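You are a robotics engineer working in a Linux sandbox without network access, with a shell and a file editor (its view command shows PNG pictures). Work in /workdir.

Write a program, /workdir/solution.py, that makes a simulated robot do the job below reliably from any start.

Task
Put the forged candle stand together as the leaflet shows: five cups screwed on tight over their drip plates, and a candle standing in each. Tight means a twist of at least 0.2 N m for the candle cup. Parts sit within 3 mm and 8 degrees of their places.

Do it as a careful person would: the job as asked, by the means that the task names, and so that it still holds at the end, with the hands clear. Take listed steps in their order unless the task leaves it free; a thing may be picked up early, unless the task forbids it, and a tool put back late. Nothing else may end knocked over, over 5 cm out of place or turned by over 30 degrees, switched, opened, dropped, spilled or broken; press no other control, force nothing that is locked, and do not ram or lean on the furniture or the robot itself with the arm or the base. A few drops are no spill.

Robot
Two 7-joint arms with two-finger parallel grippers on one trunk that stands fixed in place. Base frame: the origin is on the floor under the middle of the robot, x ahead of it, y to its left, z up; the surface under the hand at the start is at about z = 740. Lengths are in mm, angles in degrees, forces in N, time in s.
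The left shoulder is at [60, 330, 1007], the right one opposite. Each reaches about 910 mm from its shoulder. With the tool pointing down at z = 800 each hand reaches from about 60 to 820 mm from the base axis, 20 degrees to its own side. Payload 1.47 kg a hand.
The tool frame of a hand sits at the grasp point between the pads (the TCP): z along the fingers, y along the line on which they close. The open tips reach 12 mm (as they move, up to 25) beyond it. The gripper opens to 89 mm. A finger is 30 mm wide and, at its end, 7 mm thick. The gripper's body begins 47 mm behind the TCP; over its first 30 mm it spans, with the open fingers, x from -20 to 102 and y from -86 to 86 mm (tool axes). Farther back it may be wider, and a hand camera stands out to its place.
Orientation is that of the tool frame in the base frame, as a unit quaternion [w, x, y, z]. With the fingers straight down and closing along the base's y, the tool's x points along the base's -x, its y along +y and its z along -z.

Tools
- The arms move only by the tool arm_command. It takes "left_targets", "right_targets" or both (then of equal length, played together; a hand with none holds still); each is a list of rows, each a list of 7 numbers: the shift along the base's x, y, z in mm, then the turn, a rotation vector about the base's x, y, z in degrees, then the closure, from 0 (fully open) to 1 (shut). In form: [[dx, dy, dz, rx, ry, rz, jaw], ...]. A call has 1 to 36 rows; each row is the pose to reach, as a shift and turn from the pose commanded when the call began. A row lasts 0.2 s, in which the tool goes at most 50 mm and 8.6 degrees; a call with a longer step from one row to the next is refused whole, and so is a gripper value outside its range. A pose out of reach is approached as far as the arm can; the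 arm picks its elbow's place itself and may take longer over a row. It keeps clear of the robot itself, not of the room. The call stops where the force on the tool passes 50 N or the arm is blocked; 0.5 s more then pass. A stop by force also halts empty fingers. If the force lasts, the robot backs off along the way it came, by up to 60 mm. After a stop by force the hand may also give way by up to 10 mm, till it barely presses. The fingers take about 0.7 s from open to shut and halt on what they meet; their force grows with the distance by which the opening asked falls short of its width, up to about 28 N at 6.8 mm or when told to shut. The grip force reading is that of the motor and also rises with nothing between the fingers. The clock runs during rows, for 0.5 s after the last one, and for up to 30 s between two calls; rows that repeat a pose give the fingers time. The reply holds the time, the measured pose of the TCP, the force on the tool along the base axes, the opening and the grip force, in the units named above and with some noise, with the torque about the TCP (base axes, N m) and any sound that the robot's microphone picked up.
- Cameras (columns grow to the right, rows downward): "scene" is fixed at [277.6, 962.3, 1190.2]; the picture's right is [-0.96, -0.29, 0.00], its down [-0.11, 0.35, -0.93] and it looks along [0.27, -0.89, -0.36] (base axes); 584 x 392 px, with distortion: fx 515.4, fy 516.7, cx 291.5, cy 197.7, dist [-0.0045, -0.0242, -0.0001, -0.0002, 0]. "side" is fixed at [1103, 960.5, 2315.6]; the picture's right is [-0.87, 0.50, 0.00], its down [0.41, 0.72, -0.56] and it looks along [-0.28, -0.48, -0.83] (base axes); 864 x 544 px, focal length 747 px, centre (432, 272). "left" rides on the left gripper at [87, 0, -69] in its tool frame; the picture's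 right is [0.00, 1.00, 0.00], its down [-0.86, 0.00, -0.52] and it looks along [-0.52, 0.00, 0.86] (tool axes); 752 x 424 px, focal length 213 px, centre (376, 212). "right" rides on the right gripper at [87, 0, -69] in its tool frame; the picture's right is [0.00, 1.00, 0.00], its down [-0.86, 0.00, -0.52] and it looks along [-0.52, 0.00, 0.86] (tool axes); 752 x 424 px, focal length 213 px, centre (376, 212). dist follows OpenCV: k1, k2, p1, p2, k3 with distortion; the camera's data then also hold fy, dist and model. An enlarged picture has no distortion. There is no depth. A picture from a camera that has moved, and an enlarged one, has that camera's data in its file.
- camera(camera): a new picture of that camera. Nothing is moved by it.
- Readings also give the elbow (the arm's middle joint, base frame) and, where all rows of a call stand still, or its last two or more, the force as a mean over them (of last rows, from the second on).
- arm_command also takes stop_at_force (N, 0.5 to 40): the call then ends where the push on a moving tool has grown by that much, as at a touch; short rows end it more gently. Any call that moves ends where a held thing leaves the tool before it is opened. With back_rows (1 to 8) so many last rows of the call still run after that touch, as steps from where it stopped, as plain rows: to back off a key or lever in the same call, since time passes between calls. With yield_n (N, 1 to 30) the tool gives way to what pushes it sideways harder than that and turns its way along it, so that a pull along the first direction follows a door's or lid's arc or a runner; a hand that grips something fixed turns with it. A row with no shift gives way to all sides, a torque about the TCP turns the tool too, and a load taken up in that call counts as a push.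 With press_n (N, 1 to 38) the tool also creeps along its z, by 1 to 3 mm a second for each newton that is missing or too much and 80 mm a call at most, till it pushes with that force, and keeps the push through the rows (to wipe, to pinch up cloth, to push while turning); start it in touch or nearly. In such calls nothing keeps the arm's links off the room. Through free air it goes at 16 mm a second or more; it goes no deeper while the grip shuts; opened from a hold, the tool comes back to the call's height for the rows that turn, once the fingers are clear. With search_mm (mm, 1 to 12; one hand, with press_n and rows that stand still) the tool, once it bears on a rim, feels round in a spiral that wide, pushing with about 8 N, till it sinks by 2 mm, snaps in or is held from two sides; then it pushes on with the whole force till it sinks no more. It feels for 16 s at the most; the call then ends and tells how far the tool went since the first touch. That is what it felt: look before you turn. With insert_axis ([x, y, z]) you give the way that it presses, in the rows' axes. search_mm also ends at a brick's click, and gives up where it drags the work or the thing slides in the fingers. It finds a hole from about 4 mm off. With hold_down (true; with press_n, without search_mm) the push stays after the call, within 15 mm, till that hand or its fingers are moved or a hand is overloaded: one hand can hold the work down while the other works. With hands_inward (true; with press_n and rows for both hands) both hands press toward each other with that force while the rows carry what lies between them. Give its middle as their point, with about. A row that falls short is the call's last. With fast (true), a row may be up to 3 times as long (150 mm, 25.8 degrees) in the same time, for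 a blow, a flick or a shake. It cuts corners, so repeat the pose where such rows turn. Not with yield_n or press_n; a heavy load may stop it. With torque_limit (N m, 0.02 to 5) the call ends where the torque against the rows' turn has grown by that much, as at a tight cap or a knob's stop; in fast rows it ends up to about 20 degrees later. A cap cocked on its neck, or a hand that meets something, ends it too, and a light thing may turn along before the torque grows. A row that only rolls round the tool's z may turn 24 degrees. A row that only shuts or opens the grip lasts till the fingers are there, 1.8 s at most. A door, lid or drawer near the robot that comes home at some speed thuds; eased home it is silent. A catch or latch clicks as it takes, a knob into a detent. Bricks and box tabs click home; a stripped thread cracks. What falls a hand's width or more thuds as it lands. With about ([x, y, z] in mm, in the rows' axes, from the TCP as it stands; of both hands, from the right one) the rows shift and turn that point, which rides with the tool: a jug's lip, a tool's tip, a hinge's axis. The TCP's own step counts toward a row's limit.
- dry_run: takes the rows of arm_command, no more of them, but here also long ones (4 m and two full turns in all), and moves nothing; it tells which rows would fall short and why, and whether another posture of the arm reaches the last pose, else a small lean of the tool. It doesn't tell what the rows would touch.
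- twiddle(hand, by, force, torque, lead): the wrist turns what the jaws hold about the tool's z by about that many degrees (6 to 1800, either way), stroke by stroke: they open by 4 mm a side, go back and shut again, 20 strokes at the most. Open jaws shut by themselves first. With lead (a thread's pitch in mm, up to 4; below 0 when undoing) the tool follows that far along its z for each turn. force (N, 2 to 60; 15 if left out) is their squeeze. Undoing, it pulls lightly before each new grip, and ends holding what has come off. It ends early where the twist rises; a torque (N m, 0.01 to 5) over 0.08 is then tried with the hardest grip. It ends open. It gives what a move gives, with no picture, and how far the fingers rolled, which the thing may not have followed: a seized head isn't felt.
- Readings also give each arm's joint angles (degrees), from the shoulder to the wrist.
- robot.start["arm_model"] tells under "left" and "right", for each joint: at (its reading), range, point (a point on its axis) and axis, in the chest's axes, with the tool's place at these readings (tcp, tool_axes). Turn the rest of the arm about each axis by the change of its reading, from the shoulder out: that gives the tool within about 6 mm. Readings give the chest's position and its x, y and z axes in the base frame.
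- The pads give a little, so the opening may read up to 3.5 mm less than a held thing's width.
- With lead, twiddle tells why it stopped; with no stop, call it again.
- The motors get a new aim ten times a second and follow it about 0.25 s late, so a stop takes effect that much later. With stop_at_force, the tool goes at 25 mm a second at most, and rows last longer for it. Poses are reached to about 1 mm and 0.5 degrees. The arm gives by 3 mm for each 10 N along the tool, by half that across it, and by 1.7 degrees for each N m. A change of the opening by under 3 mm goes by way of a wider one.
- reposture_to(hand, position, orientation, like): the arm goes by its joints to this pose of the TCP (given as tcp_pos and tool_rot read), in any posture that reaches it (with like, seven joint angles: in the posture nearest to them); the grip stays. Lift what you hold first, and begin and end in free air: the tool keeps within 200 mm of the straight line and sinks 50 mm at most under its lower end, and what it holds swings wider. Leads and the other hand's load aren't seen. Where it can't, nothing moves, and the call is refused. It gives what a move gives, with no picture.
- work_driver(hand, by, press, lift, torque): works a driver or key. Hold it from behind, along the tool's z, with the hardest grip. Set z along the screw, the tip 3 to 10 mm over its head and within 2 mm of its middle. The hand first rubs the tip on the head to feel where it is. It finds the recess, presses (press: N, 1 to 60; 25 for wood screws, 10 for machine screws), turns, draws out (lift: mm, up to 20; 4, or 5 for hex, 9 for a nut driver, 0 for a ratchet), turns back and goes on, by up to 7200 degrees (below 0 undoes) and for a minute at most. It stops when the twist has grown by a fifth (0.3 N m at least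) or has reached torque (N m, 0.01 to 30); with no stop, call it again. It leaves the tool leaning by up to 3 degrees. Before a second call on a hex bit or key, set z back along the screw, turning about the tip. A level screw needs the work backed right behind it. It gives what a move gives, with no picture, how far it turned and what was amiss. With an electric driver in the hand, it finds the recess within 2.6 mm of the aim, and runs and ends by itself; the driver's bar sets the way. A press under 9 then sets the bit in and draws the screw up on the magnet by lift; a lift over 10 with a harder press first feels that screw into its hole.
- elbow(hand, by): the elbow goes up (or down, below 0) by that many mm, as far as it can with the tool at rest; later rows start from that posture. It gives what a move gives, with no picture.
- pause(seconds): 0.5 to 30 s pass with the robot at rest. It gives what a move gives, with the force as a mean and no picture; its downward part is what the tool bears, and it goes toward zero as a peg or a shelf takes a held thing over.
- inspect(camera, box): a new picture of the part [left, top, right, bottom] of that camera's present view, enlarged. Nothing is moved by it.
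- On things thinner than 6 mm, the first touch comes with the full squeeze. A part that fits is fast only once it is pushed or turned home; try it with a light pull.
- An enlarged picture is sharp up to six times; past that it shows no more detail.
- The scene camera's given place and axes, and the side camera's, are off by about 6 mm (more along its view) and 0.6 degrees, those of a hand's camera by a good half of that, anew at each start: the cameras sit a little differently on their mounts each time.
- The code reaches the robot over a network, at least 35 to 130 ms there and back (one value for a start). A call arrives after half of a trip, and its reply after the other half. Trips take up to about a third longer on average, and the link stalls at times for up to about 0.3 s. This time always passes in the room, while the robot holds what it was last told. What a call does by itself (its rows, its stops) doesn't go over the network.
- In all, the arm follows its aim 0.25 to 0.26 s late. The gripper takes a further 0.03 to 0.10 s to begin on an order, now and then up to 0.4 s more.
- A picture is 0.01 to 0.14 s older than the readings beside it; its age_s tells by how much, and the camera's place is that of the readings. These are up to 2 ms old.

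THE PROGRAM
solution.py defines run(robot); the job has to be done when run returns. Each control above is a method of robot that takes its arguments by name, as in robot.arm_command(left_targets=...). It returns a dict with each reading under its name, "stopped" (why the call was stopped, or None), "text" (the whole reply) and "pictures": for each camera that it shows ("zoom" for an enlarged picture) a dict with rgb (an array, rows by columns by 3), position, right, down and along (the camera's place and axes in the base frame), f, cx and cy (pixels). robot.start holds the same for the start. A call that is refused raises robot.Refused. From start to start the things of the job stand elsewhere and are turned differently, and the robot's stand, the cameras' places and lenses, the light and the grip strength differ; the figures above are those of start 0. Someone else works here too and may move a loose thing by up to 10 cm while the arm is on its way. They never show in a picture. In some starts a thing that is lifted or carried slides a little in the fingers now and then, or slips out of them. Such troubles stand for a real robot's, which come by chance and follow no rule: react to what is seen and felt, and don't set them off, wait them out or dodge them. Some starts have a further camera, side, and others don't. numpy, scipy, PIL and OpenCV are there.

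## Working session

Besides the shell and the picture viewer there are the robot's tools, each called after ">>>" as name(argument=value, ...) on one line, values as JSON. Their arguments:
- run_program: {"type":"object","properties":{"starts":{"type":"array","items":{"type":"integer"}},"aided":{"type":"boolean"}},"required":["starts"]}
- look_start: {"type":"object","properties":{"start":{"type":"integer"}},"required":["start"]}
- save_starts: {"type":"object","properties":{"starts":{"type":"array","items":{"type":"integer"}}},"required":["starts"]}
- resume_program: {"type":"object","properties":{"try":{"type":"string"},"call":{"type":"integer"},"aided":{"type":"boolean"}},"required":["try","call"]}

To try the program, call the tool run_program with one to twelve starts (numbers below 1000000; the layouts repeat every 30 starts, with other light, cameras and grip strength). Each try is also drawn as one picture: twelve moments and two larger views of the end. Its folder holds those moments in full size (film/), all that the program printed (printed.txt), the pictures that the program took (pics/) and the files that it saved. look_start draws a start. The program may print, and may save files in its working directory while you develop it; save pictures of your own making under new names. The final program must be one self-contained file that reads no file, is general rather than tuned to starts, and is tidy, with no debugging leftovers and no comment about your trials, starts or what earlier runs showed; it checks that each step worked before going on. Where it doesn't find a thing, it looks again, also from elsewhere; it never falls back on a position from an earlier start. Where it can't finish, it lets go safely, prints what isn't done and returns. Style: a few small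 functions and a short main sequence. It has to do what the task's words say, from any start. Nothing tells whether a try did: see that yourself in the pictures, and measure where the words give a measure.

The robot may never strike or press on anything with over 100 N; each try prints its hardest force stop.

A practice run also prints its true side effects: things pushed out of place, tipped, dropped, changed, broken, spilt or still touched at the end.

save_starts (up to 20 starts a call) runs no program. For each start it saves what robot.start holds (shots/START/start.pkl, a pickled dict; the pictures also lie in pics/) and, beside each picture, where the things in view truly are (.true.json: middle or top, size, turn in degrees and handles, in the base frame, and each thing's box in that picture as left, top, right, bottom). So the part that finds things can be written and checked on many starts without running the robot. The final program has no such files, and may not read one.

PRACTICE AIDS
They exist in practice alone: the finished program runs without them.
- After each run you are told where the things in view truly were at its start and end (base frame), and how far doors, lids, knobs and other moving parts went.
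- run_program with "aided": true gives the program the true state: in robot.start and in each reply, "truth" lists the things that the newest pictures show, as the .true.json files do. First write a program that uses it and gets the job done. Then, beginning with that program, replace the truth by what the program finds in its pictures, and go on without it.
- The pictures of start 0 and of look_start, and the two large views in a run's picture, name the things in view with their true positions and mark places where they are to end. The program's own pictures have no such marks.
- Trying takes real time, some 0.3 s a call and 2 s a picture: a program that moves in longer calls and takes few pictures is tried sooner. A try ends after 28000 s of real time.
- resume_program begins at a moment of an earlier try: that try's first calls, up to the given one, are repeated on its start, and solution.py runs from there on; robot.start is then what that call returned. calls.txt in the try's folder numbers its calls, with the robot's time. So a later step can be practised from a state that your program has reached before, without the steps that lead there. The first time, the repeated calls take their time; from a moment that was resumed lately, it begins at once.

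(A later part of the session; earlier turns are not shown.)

```bash
cd /workdir && wc -l src/*.py && cat dev/build.sh && cat src/a_shapes.py src/b_vision.py
```

```text
  208 src/a_shapes.py
  123 src/b_vision.py
  206 src/c_find.py
  194 src/d_hand.py
  537 src/e_scene.py
  230 src/f_job.py
 1498 total
cd /workdir; cat src/[a-y]_*.py dev/tail.py $1 > solution.py; python3 -m py_compile solution.py
"""Puts the forged candle stand together: foot, stack, drip plates, cups and candles.

Lengths are in mm and angles in degrees. A pose is a 4 x 4 matrix in the base frame.
"""
from collections import Counter, namedtuple
from functools import lru_cache
from itertools import product
from operator import itemgetter

import cv2
import numpy as np
from scipy import ndimage
from scipy.spatial import cKDTree
from scipy.spatial.transform import Rotation

TABLE = 740.
UP = np.array([0., 0., 1.])
NOTHING = np.zeros((0, 3))
first = itemgetter(0)


class Trouble(Exception):
    """A step did not work."""


# ---------------------------------------------------------------- poses

def shift(x=0., y=0., z=0.):
    pose = np.eye(4)
    pose[:3, 3] = x, y, z
    return pose


def spin(x=0., y=0., z=0.):
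    pose = np.eye(4)
    pose[:3, :3] = cv2.Rodrigues(np.radians([x, y, z]))[0]
    return pose


def apply(pose, points):
    return np.asarray(points) @ pose[:3, :3].T + pose[:3, 3]


def nudged(pose, step, pivot):
    """The pose shifted by step[:3] and turned by step[3:] about the pivot."""
    return shift(*(pivot + step[:3])) @ spin(*step[3:]) @ shift(*-pivot) @ pose


def step_between(a, b):
    turn = Rotation.from_matrix(b[:3, :3] @ a[:3, :3].T).as_rotvec(degrees=True)
    return np.r_[b[:3, 3] - a[:3, 3], turn]


def unit(v):
    return v / (np.linalg.norm(v, axis=-1, keepdims=True) + 1e-9)


def heading(v):
    return np.degrees(np.arctan2(v[1], v[0]))


def wrap(angle, period=360):
    return (angle + period / 2) % period - period / 2


def aim(point, yaw, tilt=0):
    """A tool pose: fingers down and camera toward the yaw, then the fingers tilted that way."""
    return shift(*point) @ spin(z=yaw) @ spin(y=-tilt) @ spin(x=180)


def backed(tool, distance=60):
    return tool @ shift(z=-distance)


def lean(pose):
    return np.degrees(np.arccos(np.clip(pose[2, 2], -1, 1)))


# ---------------------------------------------------------------- the parts

def mesh(grid, spacing=2):
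    """Samples on the edges of a tube of rings: point, tangent, both face normals, kind of edge.

    The kind is 1 for a sharp edge, 0 for one that shows only as an outline, -1 for a hollow one.
    """
    after = np.roll(grid, -1, 1)
    normal = unit(np.cross(after[:-1] - grid[1:], after[1:] - grid[:-1]))
    padded = np.concatenate([0 * normal[:1], normal, 0 * normal[:1]])
    a, b, one, other = (np.vstack([t.reshape(-1, 3) for t in pair]) for pair in (
        (grid, grid[:-1]), (after, grid[1:]), (padded[:-1], normal), (padded[1:], np.roll(normal, 1, 1))))
    kind = np.where(np.sum(np.cross(one, other) * (b - a), 1) > 1e-6, -1, np.sum(one * other, 1) < .85)
    count = (np.linalg.norm(b - a, axis=1) / spacing + 1).astype(int)
    part = np.concatenate([(np.arange(n) + .5) / n for n in count])[:, None]
    a, b, one, other, kind = (np.repeat(t, count, 0) for t in (a, b, one, other, kind))
    return np.c_[a + part * (b - a), unit(b - a), one, other, kind]


def lathe(*profile, at=np.eye(4), sides=48):
    """A round body from (radius, height) pairs."""
    angle = np.linspace(0, 2 * np.pi, sides, endpoint=False)
    return mesh(np.array([apply(at, np.c_[r * np.cos(angle), r * np.sin(angle), z + 0 * angle]) for r, z in profile]))


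def block(*profile, spacing=2):
    """A square-edged body from (half length, half width, height) triples."""
    return mesh(np.array([[(x, y, z), (-x, y, z), (-x, -y, z), (x, -y, z)] for x, y, z in profile], float), spacing)


def stud(at):
    return lathe((3, 0), (3, 8.7), (2.1, 10), at=at)


def scrolled_arm(span, rise, scroll_at, scroll, hole):
    parts = [block((*hole, 0), (15, 15, 0), (15, 15, 16), (11, 11, 16), (hole[0] + 1.2, hole[1] + 1.2, 16), (*hole, 14.8))]
    bend, section = rise - 7, ((8, 3), (4, 3), (0, 3), (-4, 3), (-8, 3), (-8, -3), (8, -3))
    arc = [(15, 3, 0)] + [(span - bend + bend * np.sin(a), 3 + bend - bend * np.cos(a), a)
                          for a in np.linspace(0, np.pi / 2, 7)]
    for side in (spin(), spin(z=180)):
        parts += [mesh(np.array([apply(side, [(x - t * np.sin(a), y, z + t * np.cos(a))
                                              for y, t in section]) for x, z, a in arc])),
                  lathe((scroll - 2.5, -6), (scroll, -6), (scroll, 6), (scroll - 2.5, 6),
                        at=side @ shift(scroll_at, 0, 7 + scroll) @ spin(x=90)),
                  lathe((12, -4), (12, 0), (3, 0), at=side @ shift(span, 0, rise)),
                  stud(side @ shift(span, 0, rise))]
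    return np.vstack(parts)


# A part is gripped at grip over its base, where it has that width; the fingertips may go depth lower.
Kind = namedtuple("Kind", "edges colour height width grip depth")
KINDS = {
    "foot": Kind(np.vstack([lathe((80, 0), (80, 9.2), (17, 19)), lathe((17, 19), (17, 24), (8, 24)),
                            block((6, 4, 24), (6, 4, 178), (3, 3, 188)), stud(shift(z=191))]), "iron", 201, 10, 155, 16),
    "sleeve": Kind(lathe((7.5, 0), (14.9, 0), (15.9, 1), (15.9, 6), (14.5, 6.1), (14.5, 55.9), (15.9, 56), (15.9, 61),
                         (14.9, 62), (7.5, 62)), "iron", 62, 32, 58, 14),
    "long arm": Kind(scrolled_arm(125, 46, 79, 15.5, (6.5, 4.5)), "iron", 16, 30, 13, 10.5),
    "collar": Kind(lathe((8.7, 0), (12.5, 0), (15.7, 3.5), (17.6, 8.5), (18, 13), (17.6, 17.5), (15.7, 22.5),
                         (12.5, 26), (8.7, 26), (7.7, 25)), "brass", 26, 36, 13, 10),
    "short arm": Kind(scrolled_arm(88, 40, 51, 12, (4.5, 6.5)), "iron", 16, 30, 13, 10.5),
    "spindle": Kind(lathe((8.7, 0), (13.7, 0), (13.7, 5), (11, 6), (9.8, 17), (12, 23), (9.8, 29), (11, 40), (13.7, 41),
                          (13.7, 46), (8.7, 46), (7.7, 45)), "steel", 46, 27, 43, 13),
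    "plate": Kind(lathe((3.4, 0), (10, 0), (19, 2.6), (26.5, 6.6), (26.5, 8), (19, 4.1), (10, 1.5), (3.4, 1.5)),
                  "copper", 8, 53, 7.3, 11),
    "cup": Kind(lathe((3, 0), (11, 0), (11, 6), (13.6, 12), (13.6, 31), (15, 33), (15, 34), (12.25, 34), (11.05, 32.8)),
                "iron", 34, 29, 29, 15),
    "candle": Kind(lathe((9.8, 0), (10.6, 1.5), (10.6, 80), (8.2, 86), (.8, 93), (.8, 100), sides=24), "wax", 92, 21, 60, 18),
}
PEG_PLACES = [shift(x, y, 8) for x, y in ((-90, -40), (0, -40), (90, -40), (-45, 40), (45, 40))]
PEGS = np.vstack([lathe((11.5, 0), (11.5, 8), (2.8, 8), (2.8, 16), (1.5, 18), at=at, sides=24) for at in PEG_PLACES])
BOARD = np.vstack([block((115, 65, 0), (115, 65, 8), (1, 1, 8)), PEGS,        # with the rims of the plates that it may bear
                   *(lathe((26.5, 14.6), (26.5, 16), (19, 12), at=at) for at in PEG_PLACES)])
RACK = block((140, 25, 0), (140, 25, 24), (1, 1, 24))
POST_TOP = block((6, 4, 178), (3, 3, 188), spacing=.3)
STACK = {"sleeve": 24, "long arm": 86, "collar": 102, "short arm": 128, "spindle": 144}
SEATS = {"long arm": (125, 46), "short arm": (88, 40)}
REVERSIBLE = ("sleeve", "collar", "spindle")


class Thing:
    """A part, or the stand with all that is on it."""

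    def __init__(self, name, pose, fallen=False):
        self.name, self.pose, self.kind, self.fallen = name, pose, KINDS[name], fallen
        self.load([])

    def load(self, parts):
        """Records the parts on it, as their names and places in its own axes."""
        self.parts, self.edges, self.outline = parts, self.kind.edges, OUTLINES[self.name]
        for name, place in parts:
            edges = KINDS[name].edges.copy()
            edges[:, :12] = (edges[:, :12].reshape(-1, 3) @ place[:3, :3].T).reshape(-1, 12)
            edges[:, :3] += place[:3, 3]
            self.edges, self.outline = np.r_[self.edges, edges], np.r_[self.outline, apply(place, OUTLINES[name])]

    def points(self):
        return apply(self.pose, self.outline)

    def exposed(self):
        """Its edges, less those of a standing candle that a rack or a cup may hide."""
        return self.edges[self.edges[:, 2] > 20] if self.name == "candle" and lean(self.pose) < 30 else self.edges

    def places(self, name):
        return [place for other, place in self.parts if other == name]

    def has(self, name, place):
        return any(np.linalg.norm((other - place)[:2, 3]) < 30 for other in self.places(name))


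def thinned(points, spacing):
    return points[np.unique(np.round(points / spacing), axis=0, return_index=True)[1]]


OUTLINES = {name: thinned(kind.edges[:, :3], 4.5) for name, kind in KINDS.items()}


def fingertip(width):
    """How far the fingers reach beyond the TCP at this opening."""
    return np.sqrt(55 ** 2 - (35.5 - .491 * (89 - width)) ** 2) - 30


@lru_cache(None)
def gripper(width):
    """Boxes (low corner, high corner) round the fingers, their links, the body and the camera, in tool axes."""
    half, tip = width / 2, fingertip(width)
    side = np.array([[(-15.5, half, tip - 14), (15.5, half + 9, tip)], [(-15.5, half, -35), (15.5, half + 18, tip - 14)],
                     [(-18, half, -80), (18, 52 + .38 * width, -35)]])
    return np.r_[side, np.sort(side * (1, -1, 1), 1),
                 [[(-20, -52, -80), (33, 52, -47)], [(-57, -52, -140), (38, 52, -80)], [(-48, -48, -290), (48, 48, -140)],
                  [(70, -15, -100), (110, 15, -62)], [(36, -15, -125), (95, 15, -90)]]]


# ---------------------------------------------------------------- pictures

CAMERA = shift(86.63, .05, -69.25) @ spin(y=-31.14) @ spin(z=90)


class View:
    """A picture from a hand camera, with the error of the camera's mount taken out."""

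    def __init__(self, picture, mount, width):
        self.rgb, self.f, self.width = picture["rgb"], picture["f"], width
        self.middle = np.array([picture["cx"], picture["cy"]]) - .5
        self.given = np.eye(4)
        self.given[:3] = np.array([picture[k] for k in ("right", "down", "along", "position")]).T
        self.tool = self.given @ np.linalg.inv(CAMERA)
        self.correct(mount)
        self.fields = {}

    def correct(self, mount):
        pose = self.given @ shift(*mount[:3]) @ spin(*mount[3:])
        self.eye, self.axes = pose[:3, 3], pose[:3, :3]

    def pixel(self, points):
        ray = (points - self.eye) @ self.axes
        return (ray[..., :2] / np.maximum(ray[..., 2:], 1) * self.f + self.middle).astype("f4")

    def shows(self, points):
        """Which points are in the picture and not behind the gripper."""
        uv = self.pixel(points)
        rays = apply(np.linalg.inv(self.tool), points) - CAMERA[:3, 3]
        cuts = (gripper(self.width)[:7, :, None] - CAMERA[:3, 3]) / rays
        behind = np.any(cuts.min(1).max(2) < np.minimum(cuts.max(1).min(2), 1), 0) & (rays[:, 0] < 0)
        return np.all((uv > 2) & (uv < np.array(self.rgb.shape[1::-1]) - 3), 1) & ~behind

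    def field(self, blur):
        """Direction of the edges as a doubled angle; its length tells how they stand out."""
        if blur not in self.fields:
            image = cv2.GaussianBlur(np.sqrt(self.rgb.astype("f4") + 4), (0, 0), .6 + .4 * blur)
            gx, gy = cv2.Sobel(image, cv2.CV_32F, 1, 0), cv2.Sobel(image, cv2.CV_32F, 0, 1)
            xx, yy, xy = (cv2.transform(a * b, np.ones((1, 3))) for a, b in ((gx, gx), (gy, gy), (gx, gy)))
            scale = np.sqrt((xx + yy + 1e-6) * (cv2.GaussianBlur(xx + yy, (0, 0), 2.5 + blur) + 6 / (1 + blur)))
            self.fields[blur] = cv2.GaussianBlur(np.dstack([(xx - yy) / scale, 2 * xy / scale]), (0, 0), .4 + .7 * blur)
        return self.fields[blur]


def visible(edges, pose, view, blockers):
    """Points and tangents of the edges that should show in the view."""
    to_eye = apply(np.linalg.inv(pose), view.eye) - edges[:, :3]
    one, other = (np.einsum("ij,ij->i", edges[:, k:k + 3], to_eye) > 0 for k in (6, 9))
    points = apply(pose, edges[:, :3])
    some = np.flatnonzero(np.where(edges[:, 12] > 0, one | other, (one != other) & (edges[:, 12] == 0)))
    some = some[view.shows(points[some])]
    beside = apply(pose, edges[some, :3] + 2 * unit(edges[some, 6:9] + edges[some, 9:12]))
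    depth = np.linalg.norm(points - view.eye, axis=1)
    cell = (view.pixel(np.r_[beside, points]) * depth.mean() / view.f / 2.5).clip(0, 999).astype(int) @ (1, 1000)
    cell = np.unique(cell, return_inverse=True)[1]
    nearest = np.full(len(cell), np.inf)
    np.minimum.at(nearest, cell[len(some):], depth)
    some = some[depth[some] < nearest[cell[:len(some)]] + 10]
    if len(blockers):
        steps = np.minimum(np.arange(12, 300, 2.5), depth[some, None])
        rays = points[some, None] + unit(view.eye - points[some])[:, None] * steps[..., None]
        some = some[~np.isin(*(np.floor(p / 4.5).astype(int) @ (1, 1000, 1000000) for p in (rays, blockers))).any(1)]
    return points[some], edges[some, 3:6] @ pose[:3, :3].T


def matcher(edges, pose, pivot, views, blockers, blur):
    """A function that rates small steps from the pose by how well the edges lie on those of the views."""
    terms, total = [], 0
    for view in views:
        points, tangents = visible(edges, pose, view, blockers)
        if len(points) < 10:
            continue
        some = np.linspace(0, len(points) - 1, min(len(points), 80 + 400 // len(views))).astype(int)
        points, tangents = points[some], tangents[some]
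        uv = view.pixel(points)
        u, v = unit(view.pixel(points + .5 * tangents) - uv).T
        moves = np.r_[np.eye(3)[:, None] + 0 * points, np.cross(np.radians(np.eye(3))[:, None], points - pivot)]
        slope = (view.pixel(points + moves) - view.pixel(points - moves)) / 2
        pixels = blur * view.f / np.linalg.norm(pivot - view.eye)
        terms.append((view.field(min((0, 2, 4, 8), key=lambda b: abs(b - pixels))), uv, slope.reshape(6, -1),
                      np.c_[v * v - u * u, -2 * u * v].ravel()))
        total += len(points)

    def rate(steps):
        score = np.zeros(len(steps))
        for field, uv, slope, direction in terms:
            where = (steps.astype("f4") @ slope).reshape(len(steps), -1, 2) + uv
            score += cv2.remap(field, where, None, cv2.INTER_LINEAR).reshape(len(steps), -1) @ direction
        return score / max(total, 1)
    return rate


def fit(edges, pose, views, spread, blockers=NOTHING, blurs=(1, .4, 0), axes=np.eye(3), size=100, trust=0):
    """The pose within the spread (three shifts, three turns, along the axes) that fits the views, and its score.

    Going to the end of a spread costs so much trust.
    """
    rng = np.random.default_rng(0)
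    pivot = apply(pose, edges[:, :3].mean(0))
    basis = np.kron(np.eye(2), axes.T) * np.array(spread, float)[:, None]
    crowd, best = rng.uniform(-1, 1, (4 * size, 6)), np.zeros(6)
    crowd[0] = 0
    for blur in blurs:
        middle, crowd = best @ basis, np.r_[crowd, rng.uniform(-.4, .4, (size, 6))]      # the first guess stays in the race
        rate = matcher(edges, nudged(pose, middle, pivot), pivot + middle[:3], views, blockers, blur)
        score = rate(crowd @ basis - middle) - trust * np.sum(crowd ** 2, 1)
        for _ in range(10):
            order = np.argsort(-score)[:size]
            crowd, score = crowd[order], score[order]
            a, b, c = rng.integers(size, size=(3, size))
            trial = np.clip(crowd[a // 2] + .6 * (crowd[b] - crowd[c]) + rng.normal(0, .002, (size, 6)), -1, 1)
            crowd = np.r_[crowd, trial]
            score = np.r_[score, rate(trial @ basis - middle) - trust * np.sum(trial ** 2, 1)]
        best = crowd[score.argmax()]
    return nudged(pose, best @ basis, pivot), score.max()


def fit_turned(edges, pose, views, spread, blurs):
    """The fit of an upright shape that looks the same from both ends, however it is turned."""
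    return max((fit(edges, pose @ spin(z=turn), views, (spread, spread, 0, 0, 0, 10), blurs=blurs, size=50)
                for turn in range(-90, 90, 15)), key=itemgetter(1))
```

```bash
cd /workdir && cat src/c_find.py src/d_hand.py
```

```text
# ---------------------------------------------------------------- finding things

# Logarithms of red/green and green/blue, counted from the colour of the table.
PALETTE = {"table": [(0, 0), (.01, -.03)], "iron": [(-.11, -.22), (-.06, -.13)],
           "wax": [(-.08, .03), (-.03, .1), (.03, .2)], "brown": [(.1, .05)],
           "copper": [(.27, .16), (.39, .23)], "brass": [(.08, .4), (.15, .7)]}
COLOURS = [*PALETTE, "white", "dark"]
CELL = np.array([3., 3., 7.])
CORNER = np.array([130., -750., TABLE + 4])
GRID = (340, 530, 14)


def colours(view):
    """For each pixel its place in COLOURS, from 1; 0 where the gripper shows."""
    image = np.log(cv2.GaussianBlur(view.rgb.astype("f4"), (0, 0), .6) + 10)
    spots = np.mgrid[250:850:8, -500:650:8, TABLE:TABLE + 1].reshape(3, -1).T
    u, v = view.pixel(spots).astype(int).T
    inside = (u > 100) & (u < 650) & (v > 0) & (v < 240)
    red, green, blue = (image - np.median(image[v[inside], u[inside]], 0)).transpose(2, 0, 1)
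    found = np.argmin([np.min([np.hypot(1.7 * (red - green - a), green - blue - b) for a, b in shades], 0)
                       for shades in PALETTE.values()], 0)
    found[(found == 1) & (green > .15)] = COLOURS.index("white")
    found[(found == 0) & (green < -.5)] = COLOURS.index("dark")
    rows, columns = np.mgrid[4:len(found):8, 4:found.shape[1]:8]
    rays = np.c_[(np.c_[columns.ravel(), rows.ravel()] - view.middle) / view.f, np.ones(rows.size)] @ view.axes.T
    free = cv2.erode(view.shows(view.eye + 300 * rays).reshape(rows.shape).astype("u1"), np.ones((3, 3)))
    return (found + 1).astype("u1") * cv2.resize(free, found.shape[::-1], interpolation=cv2.INTER_NEAREST)


def calibrate(views):
    """The error of a camera's mount: that for which its views agree on the grain of the table."""
    middle = np.mean([view.eye[1] for view in views])
    spots = np.mgrid[230:900:1.5, middle - 420:middle + 380:1.5, TABLE:TABLE + 1][..., 0].transpose(1, 2, 0)
    greys = [np.log(view.rgb.astype("f4").mean(2) + 4) for view in views]
    bares = [cv2.erode(cv2.medianBlur((colours(view) == 1).astype("u1"), 3), np.ones((9, 9)), borderValue=0)
             for view in views]
    mount = np.zeros(6)
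    for blur in (4, 4, 3, 2, 2, 1.2, 1.2, 1.2, 1.2):
        terms, used = [], []
        for view, grey, bare in zip(views, greys, bares):
            uv, ray = view.pixel(spots), spots[::3, ::3] - view.eye
            bare = cv2.remap(bare, uv, None, cv2.INTER_NEAREST).astype("f4")
            grey = cv2.remap(grey, uv, None, cv2.INTER_LINEAR) * bare
            grain = np.subtract(*(cv2.GaussianBlur(grey, (0, 0), s) / (cv2.GaussianBlur(bare, (0, 0), s) + 1e-4)
                                  for s in (blur, 2.5 * blur)))
            gx, gy = (g[::3, ::3] for g in np.gradient(grain, 1.5))
            slope = np.dstack([gx, gy, -(gx * ray[..., 0] + gy * ray[..., 1]) / ray[..., 2]])
            terms.append(np.dstack([grain[::3, ::3], slope @ view.axes, np.radians(np.cross(ray, slope)) @ view.axes]))
            used.append((bare[::3, ::3] > 0) & (np.linalg.norm(ray, axis=2) < 520))
        terms, used = np.array(terms), np.array(used)
        terms = (terms - (terms * used[..., None]).sum(0) / (used.sum(0)[..., None] + 1e-6))[used & (used.sum(0) > 1)]
        error, slope = terms[:, 0], terms[:, 1:]
        weighted = slope.T / (1 + (error / 3 / np.median(abs(error))) ** 2)
        mount += 1.5 * np.linalg.solve(weighted @ slope, weighted @ error)
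        for view in views:
            view.correct(mount)
    return mount


def vote(views):
    """For each colour, the share of the views that see it through each cell of a grid over the table."""
    votes = np.zeros((len(COLOURS), GRID[2], *GRID[:2]), "f4")
    spots = np.indices(GRID[:2]).transpose(1, 2, 0) * CELL[:2] + CORNER[:2]
    for view in views:
        found = colours(view)
        weight = np.clip(2.2 - np.linalg.norm(spots - view.eye[:2], axis=2) / 280, 0, 1).astype("f4")
        lens = np.c_[np.eye(3, 2) * view.f, np.r_[view.middle, 1]] @ view.axes.T
        for level in range(GRID[2]):
            warp = lens @ np.c_[(0, CELL[1], 0), (CELL[0], 0, 0), CORNER + level * CELL * UP - view.eye]
            seen = cv2.warpPerspective(found, warp, GRID[1::-1], flags=cv2.INTER_NEAREST | cv2.WARP_INVERSE_MAP)
            for index in range(len(COLOURS)):
                votes[index, level] += (seen == index + 1) * weight
    votes /= np.maximum(votes.sum(0), 1.2)
    return dict(zip(COLOURS, votes.transpose(0, 2, 3, 1)))


def regions(share, least):
    """The cells of each region of at least that many cells in which the share is high."""
    labels, _ = ndimage.label(ndimage.binary_opening(ndimage.uniform_filter(share, 3) > .55, iterations=3))
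    return [np.argwhere(labels == label) for label in np.flatnonzero(np.bincount(labels.ravel())[1:] > least) + 1]


def rectangles(share, least):
    """The pose, half length and half width of the rectangle round each large region."""
    for cells in regions(share, least):
        middle, sides, turn = cv2.minAreaRect((cells * CELL[:2] + CORNER[:2]).astype("f4"))
        yield shift(*middle, TABLE) @ spin(z=turn + 90 * (sides[0] < sides[1])), max(sides) / 2 - 3, min(sides) / 2 - 3


def box(x, y, height):
    points = np.mgrid[-x:x:40j, -y:y:40j, height:0:-20].reshape(3, -1).T
    return points[(points[:, 2] == height) | (abs(points[:, :2]) > (x - 1, y - 1)).any(1)]


def fixtures(views, votes):
    """Points on the candle rack, on the plates' board with its pegs, and round the leaflet."""
    points = [NOTHING, *(apply(pose, box(x, y, 260)) for pose, x, y in rectangles(votes["white"][..., 0], 2500))]
    for pose, x, y in rectangles(votes["brown"][..., 1] + votes["copper"][..., 1] + votes["wax"][..., 1] / 2, 700):
        edges, body = (RACK, box(140, 25, 24)) if y < 57 else (BOARD, np.r_[box(115, 65, 8), thinned(PEGS[:, :3], 3)])
        fits = [fit(edges, pose @ spin(z=turn), nearest_views(views, pose[:3, 3]), (25, 25, 0, 0, 0, 10), blurs=(6, 3, 0))
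                for turn in (0, 180)]
        LOG.append(f"fixture {[(round(float(s), 2), p[:2, 3].round(), round(heading(p[:, 0]))) for p, s in fits]} {x:.0f} {y:.0f}")
        points.append(apply(max(fits, key=itemgetter(1))[0], body))
    return np.vstack(points)


def table_top(votes):
    """Which cells are over the table and off the leaflet."""
    top = np.zeros(GRID[:2], "u1")
    cv2.fillConvexPoly(top, cv2.convexHull(max(regions(votes["table"][..., 0], 0), key=len)[:, ::-1].astype("i4")), 1)
    top = cv2.erode(top, np.ones((11, 11)), borderValue=0)
    for pose, x, y in rectangles(votes["white"][..., 0], 2500):
        cv2.fillConvexPoly(top, cv2.convexHull(((apply(pose, box(x + 9, y + 9, 1)) - CORNER) / CELL)[:, 1::-1].astype("i4")), 0)
    return top > 0


def turned_over(name, turn):
    """The pose of such a thing on the table over the origin, turned so far about its x axis."""
    pose = spin(x=turn) @ shift(z=-KINDS[name].height / 2)
    return shift(z=TABLE - apply(pose, KINDS[name].edges[:, :3])[:, 2].min()) @ pose


def resting(name):
    """The ways in which such a thing rests over the origin: first as it is laid out, then as it may fall."""
    turns = {"plate": (0, 180), "cup": (0, 90, 180)}.get(name, (0, 90))
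    return [shift(z=TABLE + {"plate": 16, "candle": 5}.get(name, 0)), *(shift(z=5) @ turned_over(name, turn) for turn in turns)]


def guesses(name, rest, votes, count):
    """The poses at which the shape best fills cells of its colour and has other cells round it."""
    own = {"steel": ("iron", "white", "dark"), "iron": ("iron", "dark")}.get(KINDS[name].colour, [KINDS[name].colour])
    evidence = np.ascontiguousarray(.2 * (sum(votes.values()) - votes["table"]) + .8 * sum(votes[c] for c in own))
    body = thinned(apply(rest, KINDS[name].edges[:, :3]), 4)
    body = body[body[:, 2] < TABLE + 95]
    halo = np.vstack([body + apply(spin(z=turn), (11, 0, 0)) for turn in range(0, 360, 45)])
    halo = halo[cKDTree(body[:, :2]).query(halo[:, :2])[0] > 8]
    if name == "spindle" and rest[2, 2] > .9:       # its sides mirror the table
        body, halo = (points[points[:, 2] > body[:, 2].max() - 8] for points in (body, halo))
    elif name == "spindle":
        body = apply(rest, KINDS[name].edges[:, :3] * (.5, .5, 1))
    cells = np.argwhere(evidence[..., :8].max(2) > .5)
    yaws = np.arange(0, 360, 8) if name in SEATS or abs(rest[2, 2]) < .9 else [0]

    def share(points, yaw):
        points = apply(spin(z=yaw), points[np.random.default_rng(0).integers(len(points), size=120)])
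        x, y, z = np.round((points - CORNER * UP) / CELL).astype(int).T
        index = (cells @ (GRID[1], 1))[:, None] * GRID[2] + (x * GRID[1] + y) * GRID[2] + z.clip(0)
        return evidence.take(index, mode="clip").mean(1)
    scores = np.array([share(body, yaw) - .6 * share(halo, yaw) for yaw in yaws])
    best, found = scores.max(0), []
    while len(found) < count and best.max(initial=0) > .1:
        index = best.argmax()
        turned = spin(z=yaws[scores[:, index].argmax()]) @ rest
        found.append((best[index], shift(*cells[index] * CELL[:2] + CORNER[:2]) @ turned))
        best[np.linalg.norm(cells - cells[index], axis=1) < 7] = 0
    return found


def nearest_views(views, point, count=5):
    return sorted((view for view in views if view.shows(point[None])[0]),
                  key=lambda view: np.linalg.norm(view.eye - point))[:count]


def erase(votes, points, colours):
    """Takes what lies under or over the points out of the votes for these colours."""
    covered = np.zeros(GRID[:2], bool)
    covered[tuple(np.round((points - CORNER) / CELL).astype(int)[:, :2].clip(0, np.array(GRID[:2]) - 1).T)] = True
    covered = ndimage.binary_dilation(ndimage.binary_fill_holes(ndimage.binary_dilation(covered, iterations=2)))
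    for colour in colours:
        votes[colour][covered] = 0


def settle(thing, views):
    """The pose near a guess that fits the views, and its score. The guess at a short lying thing may point any way."""
    edges, pose = thing.exposed(), thing.pose
    middle = apply(pose, edges[:, :3].mean(0))
    views = nearest_views(views, middle)
    if not thing.fallen:
        return fit(edges, pose, views, (7, 7, 0, 0, 0, 10 * (thing.name in SEATS)), blurs=(2, 0), size=50)
    turns = range(0, 360 if thing.name == "cup" else 180, 30) if abs(pose[2, 2]) < .9 and thing.kind.width < 2 * thing.kind.height < 100 else [0]
    return max((fit(edges, nudged(pose, np.array([0, 0, 0, 0, 0, turn]), middle), views, (9, 9, 8, 25, 25, 18),
                    blurs=(3, 1.5, 0), size=50, trust=.04) for turn in turns), key=itemgetter(1))


def search(views, votes, wanted, known, upset):
    """The wanted things, by name and number, as far as the views show them beside the known ones."""
    found = []
    for least in (.9, .6):
        rated = []
        for name, number in wanted.items():
            missing = number - sum(thing.name == name for thing in found)
            for way, rest in enumerate(resting(name)[:None if upset else 1] * (missing > 0)):
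                for fill, pose in guesses(name, rest, votes, missing + 6):
                    pose, score = settle(Thing(name, pose, way > 0), views)
                    rated.append((score + fill / 2 - .05 * (way > 0), Thing(name, pose, way > 0)))
                    LOG.append((least, name, way, pose[:3, 3].round(), round(lean(pose)), round(score, 2), round(float(fill), 2)))
        for score, thing in sorted(rated, key=first, reverse=True):
            others = cKDTree(np.vstack([NOTHING, *(other.points() for other in known + found)]))
            if (score > least and sum(other.name == thing.name for other in found) < wanted[thing.name]
                    and np.mean(others.query(thing.points())[0] < 4) < .15):
                found.append(thing)
                thing.score = score
                erase(votes, thing.points(), COLOURS)
    return found


# ---------------------------------------------------------------- the hands

UPPER_ARM, FOREARM, WRIST, FLANGE, REACH = 297.7, 351.2, 76, 246.8, 640
MARGINS = np.array([2, 3, 6, 2, 3, 6, 3, 8, 10, 8, 8])


class Hand:
    """An arm with its gripper and camera. It may hold a thing, whose pose in tool axes is then hold."""

    def __init__(self, robot, side):
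        self.robot, self.side, self.sign = robot, side, 1 if side == "left" else -1
        self.shoulder = np.array([60., 330 * self.sign, 1007])
        self.rest = aim((300, 580 * self.sign, 1060), 50 * self.sign)
        self.lens = robot.start["pictures"][side]
        self.mount, self.bias, self.lag = np.zeros((3, 6))
        self.held, self.hold, self.jaw, self.wound = None, None, 0., False
        self.goal, self.mishaps = self.rest, []
        self.read(robot.start)

    def read(self, reply):
        self.reading = shift(*reply[f"{self.side}_tcp_pos"])
        self.reading[:3, :3] = Rotation.from_quat(np.roll(reply[f"{self.side}_tool_rot"], -1)).as_matrix()
        self.pose = nudged(self.reading, self.bias, self.reading[:3, 3])
        self.width, self.force = reply[f"{self.side}_grip_width"], np.array(reply[f"{self.side}_contact_force"])
        *_, bend, roll = reply[f"{self.side}_joint angles"]
        self.roll, self.wound = self.sign * roll, self.wound or bend < 0
        if self.held:
            self.held.pose = self.pose @ self.hold
        return reply

    def call(self, tool, **arguments):
        try:
            reply = self.read(getattr(self.robot, tool)(**arguments))
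        except self.robot.Refused as refusal:
            raise Trouble(f"the {self.side} hand refused: {refusal}")
        if self.held and (self.width < self.held.kind.width / 2 or "left the tool" in str(reply["stopped"])):
            name, self.held = self.held.name, None
            raise Trouble(f"the {name} left the fingers")
        if "leant on" in reply["text"]:
            raise Trouble(f"the {self.side} arm has met something")
        return reply

    def send(self, steps, **options):
        rows = [[*map(float, step), self.jaw] for step in steps]
        return self.call("arm_command", **{f"{self.side}_targets": rows}, **options)["stopped"]

    def grip(self, width):
        self.jaw = float(1 - width / 89)
        self.send([np.zeros(6)])

    def look(self, points=None):
        """A picture, enlarged round the points if there are any. It also tells where the tool truly is."""
        if points is None:
            picture = self.robot.camera(camera=self.side)["pictures"][self.side]
        else:
            rays = apply(np.linalg.inv(self.pose @ CAMERA), points)
            uv = rays[:, :2] / rays[:, 2:].clip(20) * self.lens["f"] + (self.lens["cx"], self.lens["cy"])
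            size = np.array(self.lens["rgb"].shape[1::-1])
            half = np.clip(max((np.ptp(uv, axis=0) + 30) / size), 1 / 5, 1) * size / 2
            middle = np.clip((uv.min(0) + uv.max(0)) / 2, half, size - half)
            box = np.r_[middle - half, middle + half].astype(int).tolist()
            picture = self.robot.inspect(camera=self.side, box=box)["pictures"]["zoom"]
        view = View(picture, self.mount, self.width)
        self.bias, self.pose = step_between(self.reading, view.tool), view.tool
        return view

    def wrist(self, pose, elbow):
        """Where the wrist is for this pose of the tool: beside the flange, toward the elbow."""
        flange = backed(pose, FLANGE)[:3, 3]
        return flange + WRIST * unit(np.cross(np.cross(pose[:3, 2], elbow - flange), pose[:3, 2]))

    def span(self, pose):
        """The way from the shoulder to the wrist."""
        return self.wrist(pose, self.shoulder) - self.shoulder

    def elbows(self, pose):
        """Places that the arm may choose for its elbow: raised, or swung out the more, the more the tool leans."""
        way, span = unit(self.span(pose)), np.linalg.norm(self.span(pose))
        along = (span ** 2 + UPPER_ARM ** 2 - FOREARM ** 2) / 2 / span
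        swing = np.radians(30 + .9 * (180 - lean(pose))) * np.array([[-1], [0], [1]])
        out = np.cos(swing) * unit(UP - way * way[2]) + np.sin(swing) * unit(np.cross(UP, way))
        return self.shoulder + along * way + np.sqrt(max(UPPER_ARM ** 2 - along ** 2, 0)) * out

    def twist(self, pose):
        """How far the camera is turned from facing away from the shoulder, and the bearing of that way."""
        bearing = heading(backed(pose, FLANGE)[:3, 3] - self.shoulder)
        return wrap(heading(pose[:3, 1]) + 90 - bearing), bearing

    def reaches(self, pose):
        span, (x, y) = self.span(pose), backed(pose, FLANGE)[:2, 3]
        return (180 < np.linalg.norm(span) < REACH and np.linalg.norm(span[:2]) > 130
                and abs(self.twist(pose)[0]) < 135 and x > np.clip(330 - self.sign * y, 120, 230))

    def drawn_in(self, pose):
        """The pose moved toward the shoulder as far as the arm needs."""
        for _ in range(6):
            back = -self.span(pose)
            if back @ back <= REACH ** 2:
                break
            pose = shift(*(back - REACH * unit(back))[:2]) @ pose
        return pose

    def room(self, pose, width, points):
        """The space, beyond a margin, between the arm at this pose and the points or the table."""
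        boxes, local = gripper(width), apply(np.linalg.inv(pose), points)
        local = local[np.all(abs(local - (25, 0, -130)) < (125, 125, 195), 1)]
        outside = np.maximum(boxes[:, :1] - local, local - boxes[:, 1:]).clip(0)
        gaps = np.linalg.norm(outside, axis=2).min(1, initial=40)
        floor = (boxes * pose[2, :3]).min(1).sum(1) + pose[2, 3] - TABLE + 30 * (MARGINS < 4)
        room = (np.minimum(gaps, floor) - MARGINS).min()
        flange, elbows = backed(pose, FLANGE)[:3, 3], self.elbows(pose)
        wrists = self.wrist(pose, elbows)
        room = min(room, flange[2] - WRIST * np.hypot(*pose[:2, 2]) - 60 - TABLE)      # the wrist may hang below
        points = points[points[:, 2] > min(flange[2], *wrists[:, 2], *elbows[:, 2]) - 90]
        for a, b in (*zip(wrists, elbows), *product(wrists, [flange])) if len(points) else ():
            part = np.clip((points - a) @ (b - a) / ((b - a) @ (b - a)), 0, 1)
            room = min(room, np.linalg.norm(points - a - part[:, None] * (b - a), axis=1).min() - 60)
        return room

    def trace(self, corners, pace):
        """Evenly spaced poses through the corners, turning the way that keeps the wrist within its range."""
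        poses = []
        for a, b in zip(corners, corners[1:]):
            swing = sum(self.twist(b)) - sum(self.twist(a))
            rest = step_between(a, spin(z=-swing) @ b)[3:]
            way = b[:3, 3] - a[:3, 3]
            count = int(max(np.linalg.norm(way) / pace, np.hypot(swing, np.linalg.norm(rest)) / 7.5)) + 1
            for part in np.arange(1, count + 1) / count:
                pose = spin(z=part * swing) @ spin(*part * rest) @ a
                pose[:3, 3] = a[:3, 3] + part * way
                poses.append(self.drawn_in(pose))
        return poses

    def move(self, *corners, pace=35, touch=None):
        """Goes through the corners. With touch it ends at that force, and tells whether it did."""
        poses = self.trace([self.pose, *corners], pace)
        for index in range(0, len(poses), 22):
            start, some = nudged(self.pose, -self.lag, self.pose[:3, 3]), poses[index:index + 22]
            options = {"stop_at_force": touch} if touch else {}
            stopped = self.send([step_between(start, pose) for pose in some], **options)
            miss = step_between(some[-1], self.pose)
            self.lag = .7 * miss * (not stopped and abs(miss).max() < 3)
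            self.wound |= not stopped and abs(miss).max() > 12
            if stopped and touch and "as much as was asked" in stopped:
                return True
            if stopped and abs(miss).max() > 4:
                raise Trouble(stopped)
        return False

    def route(self, goal, points):
        """The corners of a low way to the goal that is clear of the points, and the room on it."""
        tree, ways = cKDTree(points), []
        load = apply(self.hold, thinned(self.held.outline, 10)) if self.held else NOTHING
        lowest = min(self.pose[2, 3], goal[2, 3])
        for out, height in product((0, 90), np.arange(lowest, 1200, 30)):       # from under something, it backs out first
            start, end = backed(self.pose, out), backed(goal, out)
            corners = [self.drawn_in(shift(z=max(height - pose[2, 3], 0)) @ pose) for pose in (start, end)]
            corners = [start, *corners, end, goal] if out else [*corners, goal]
            poses = self.trace([self.pose, *corners], 25)
            rooms = np.array([min(self.room(pose, self.width, points), 30,
                                  tree.query(apply(pose, load), distance_upper_bound=35)[0].min(initial=35) - 5,
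                                  apply(pose, load)[:, 2].min(initial=2000) - TABLE) for pose in poses])
            ends = cKDTree([self.pose[:3, 3], goal[:3, 3]]).query([pose[:3, 3] for pose in poses])[0]
            ways.append((np.min(rooms - np.minimum(ends / 3, 22)) - out / 30, corners))
            if ways[-1][0] > 0:
                break
        return max(ways, key=first)

    def travel(self, goal, points, gently=False):
        self.goal = goal
        room, corners = self.route(goal, points)
        if room < -18:
            raise Trouble(f"no clear way for the {self.side} hand")
        if self.move(*corners, touch=6 * gently):
            raise Trouble(f"the {self.side} hand met something on its way")
        if abs(step_between(self.drawn_in(goal), self.pose)).max() > 12:
            raise Trouble(f"the {self.side} hand falls short")

    def roll_back(self):
        """Rolls the upright tool until the last joint is in mid range."""
        self.send([(0, 0, 0, 0, 0, -self.roll * part) for part in np.arange(1, 10) / 9])

    def rests(self):
        return np.linalg.norm(self.pose[:3, 3] - self.rest[:3, 3]) < 20

    def unwind(self, pose):
        """Takes up the working posture, elbow raised and wrist in mid range, at the pose."""
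        twist, bearing = self.twist(pose)
        self.call("reposture_to", hand=self.side, position=pose[:3, 3].tolist(),
                  orientation=np.roll(Rotation.from_matrix(pose[:3, :3]).as_quat(), 1).tolist(),
                  like=[-self.sign * float(bearing), 0, 0, 115, 0, 60, self.sign * float(twist)])
        self.lag, self.wound = np.zeros(6), False
```

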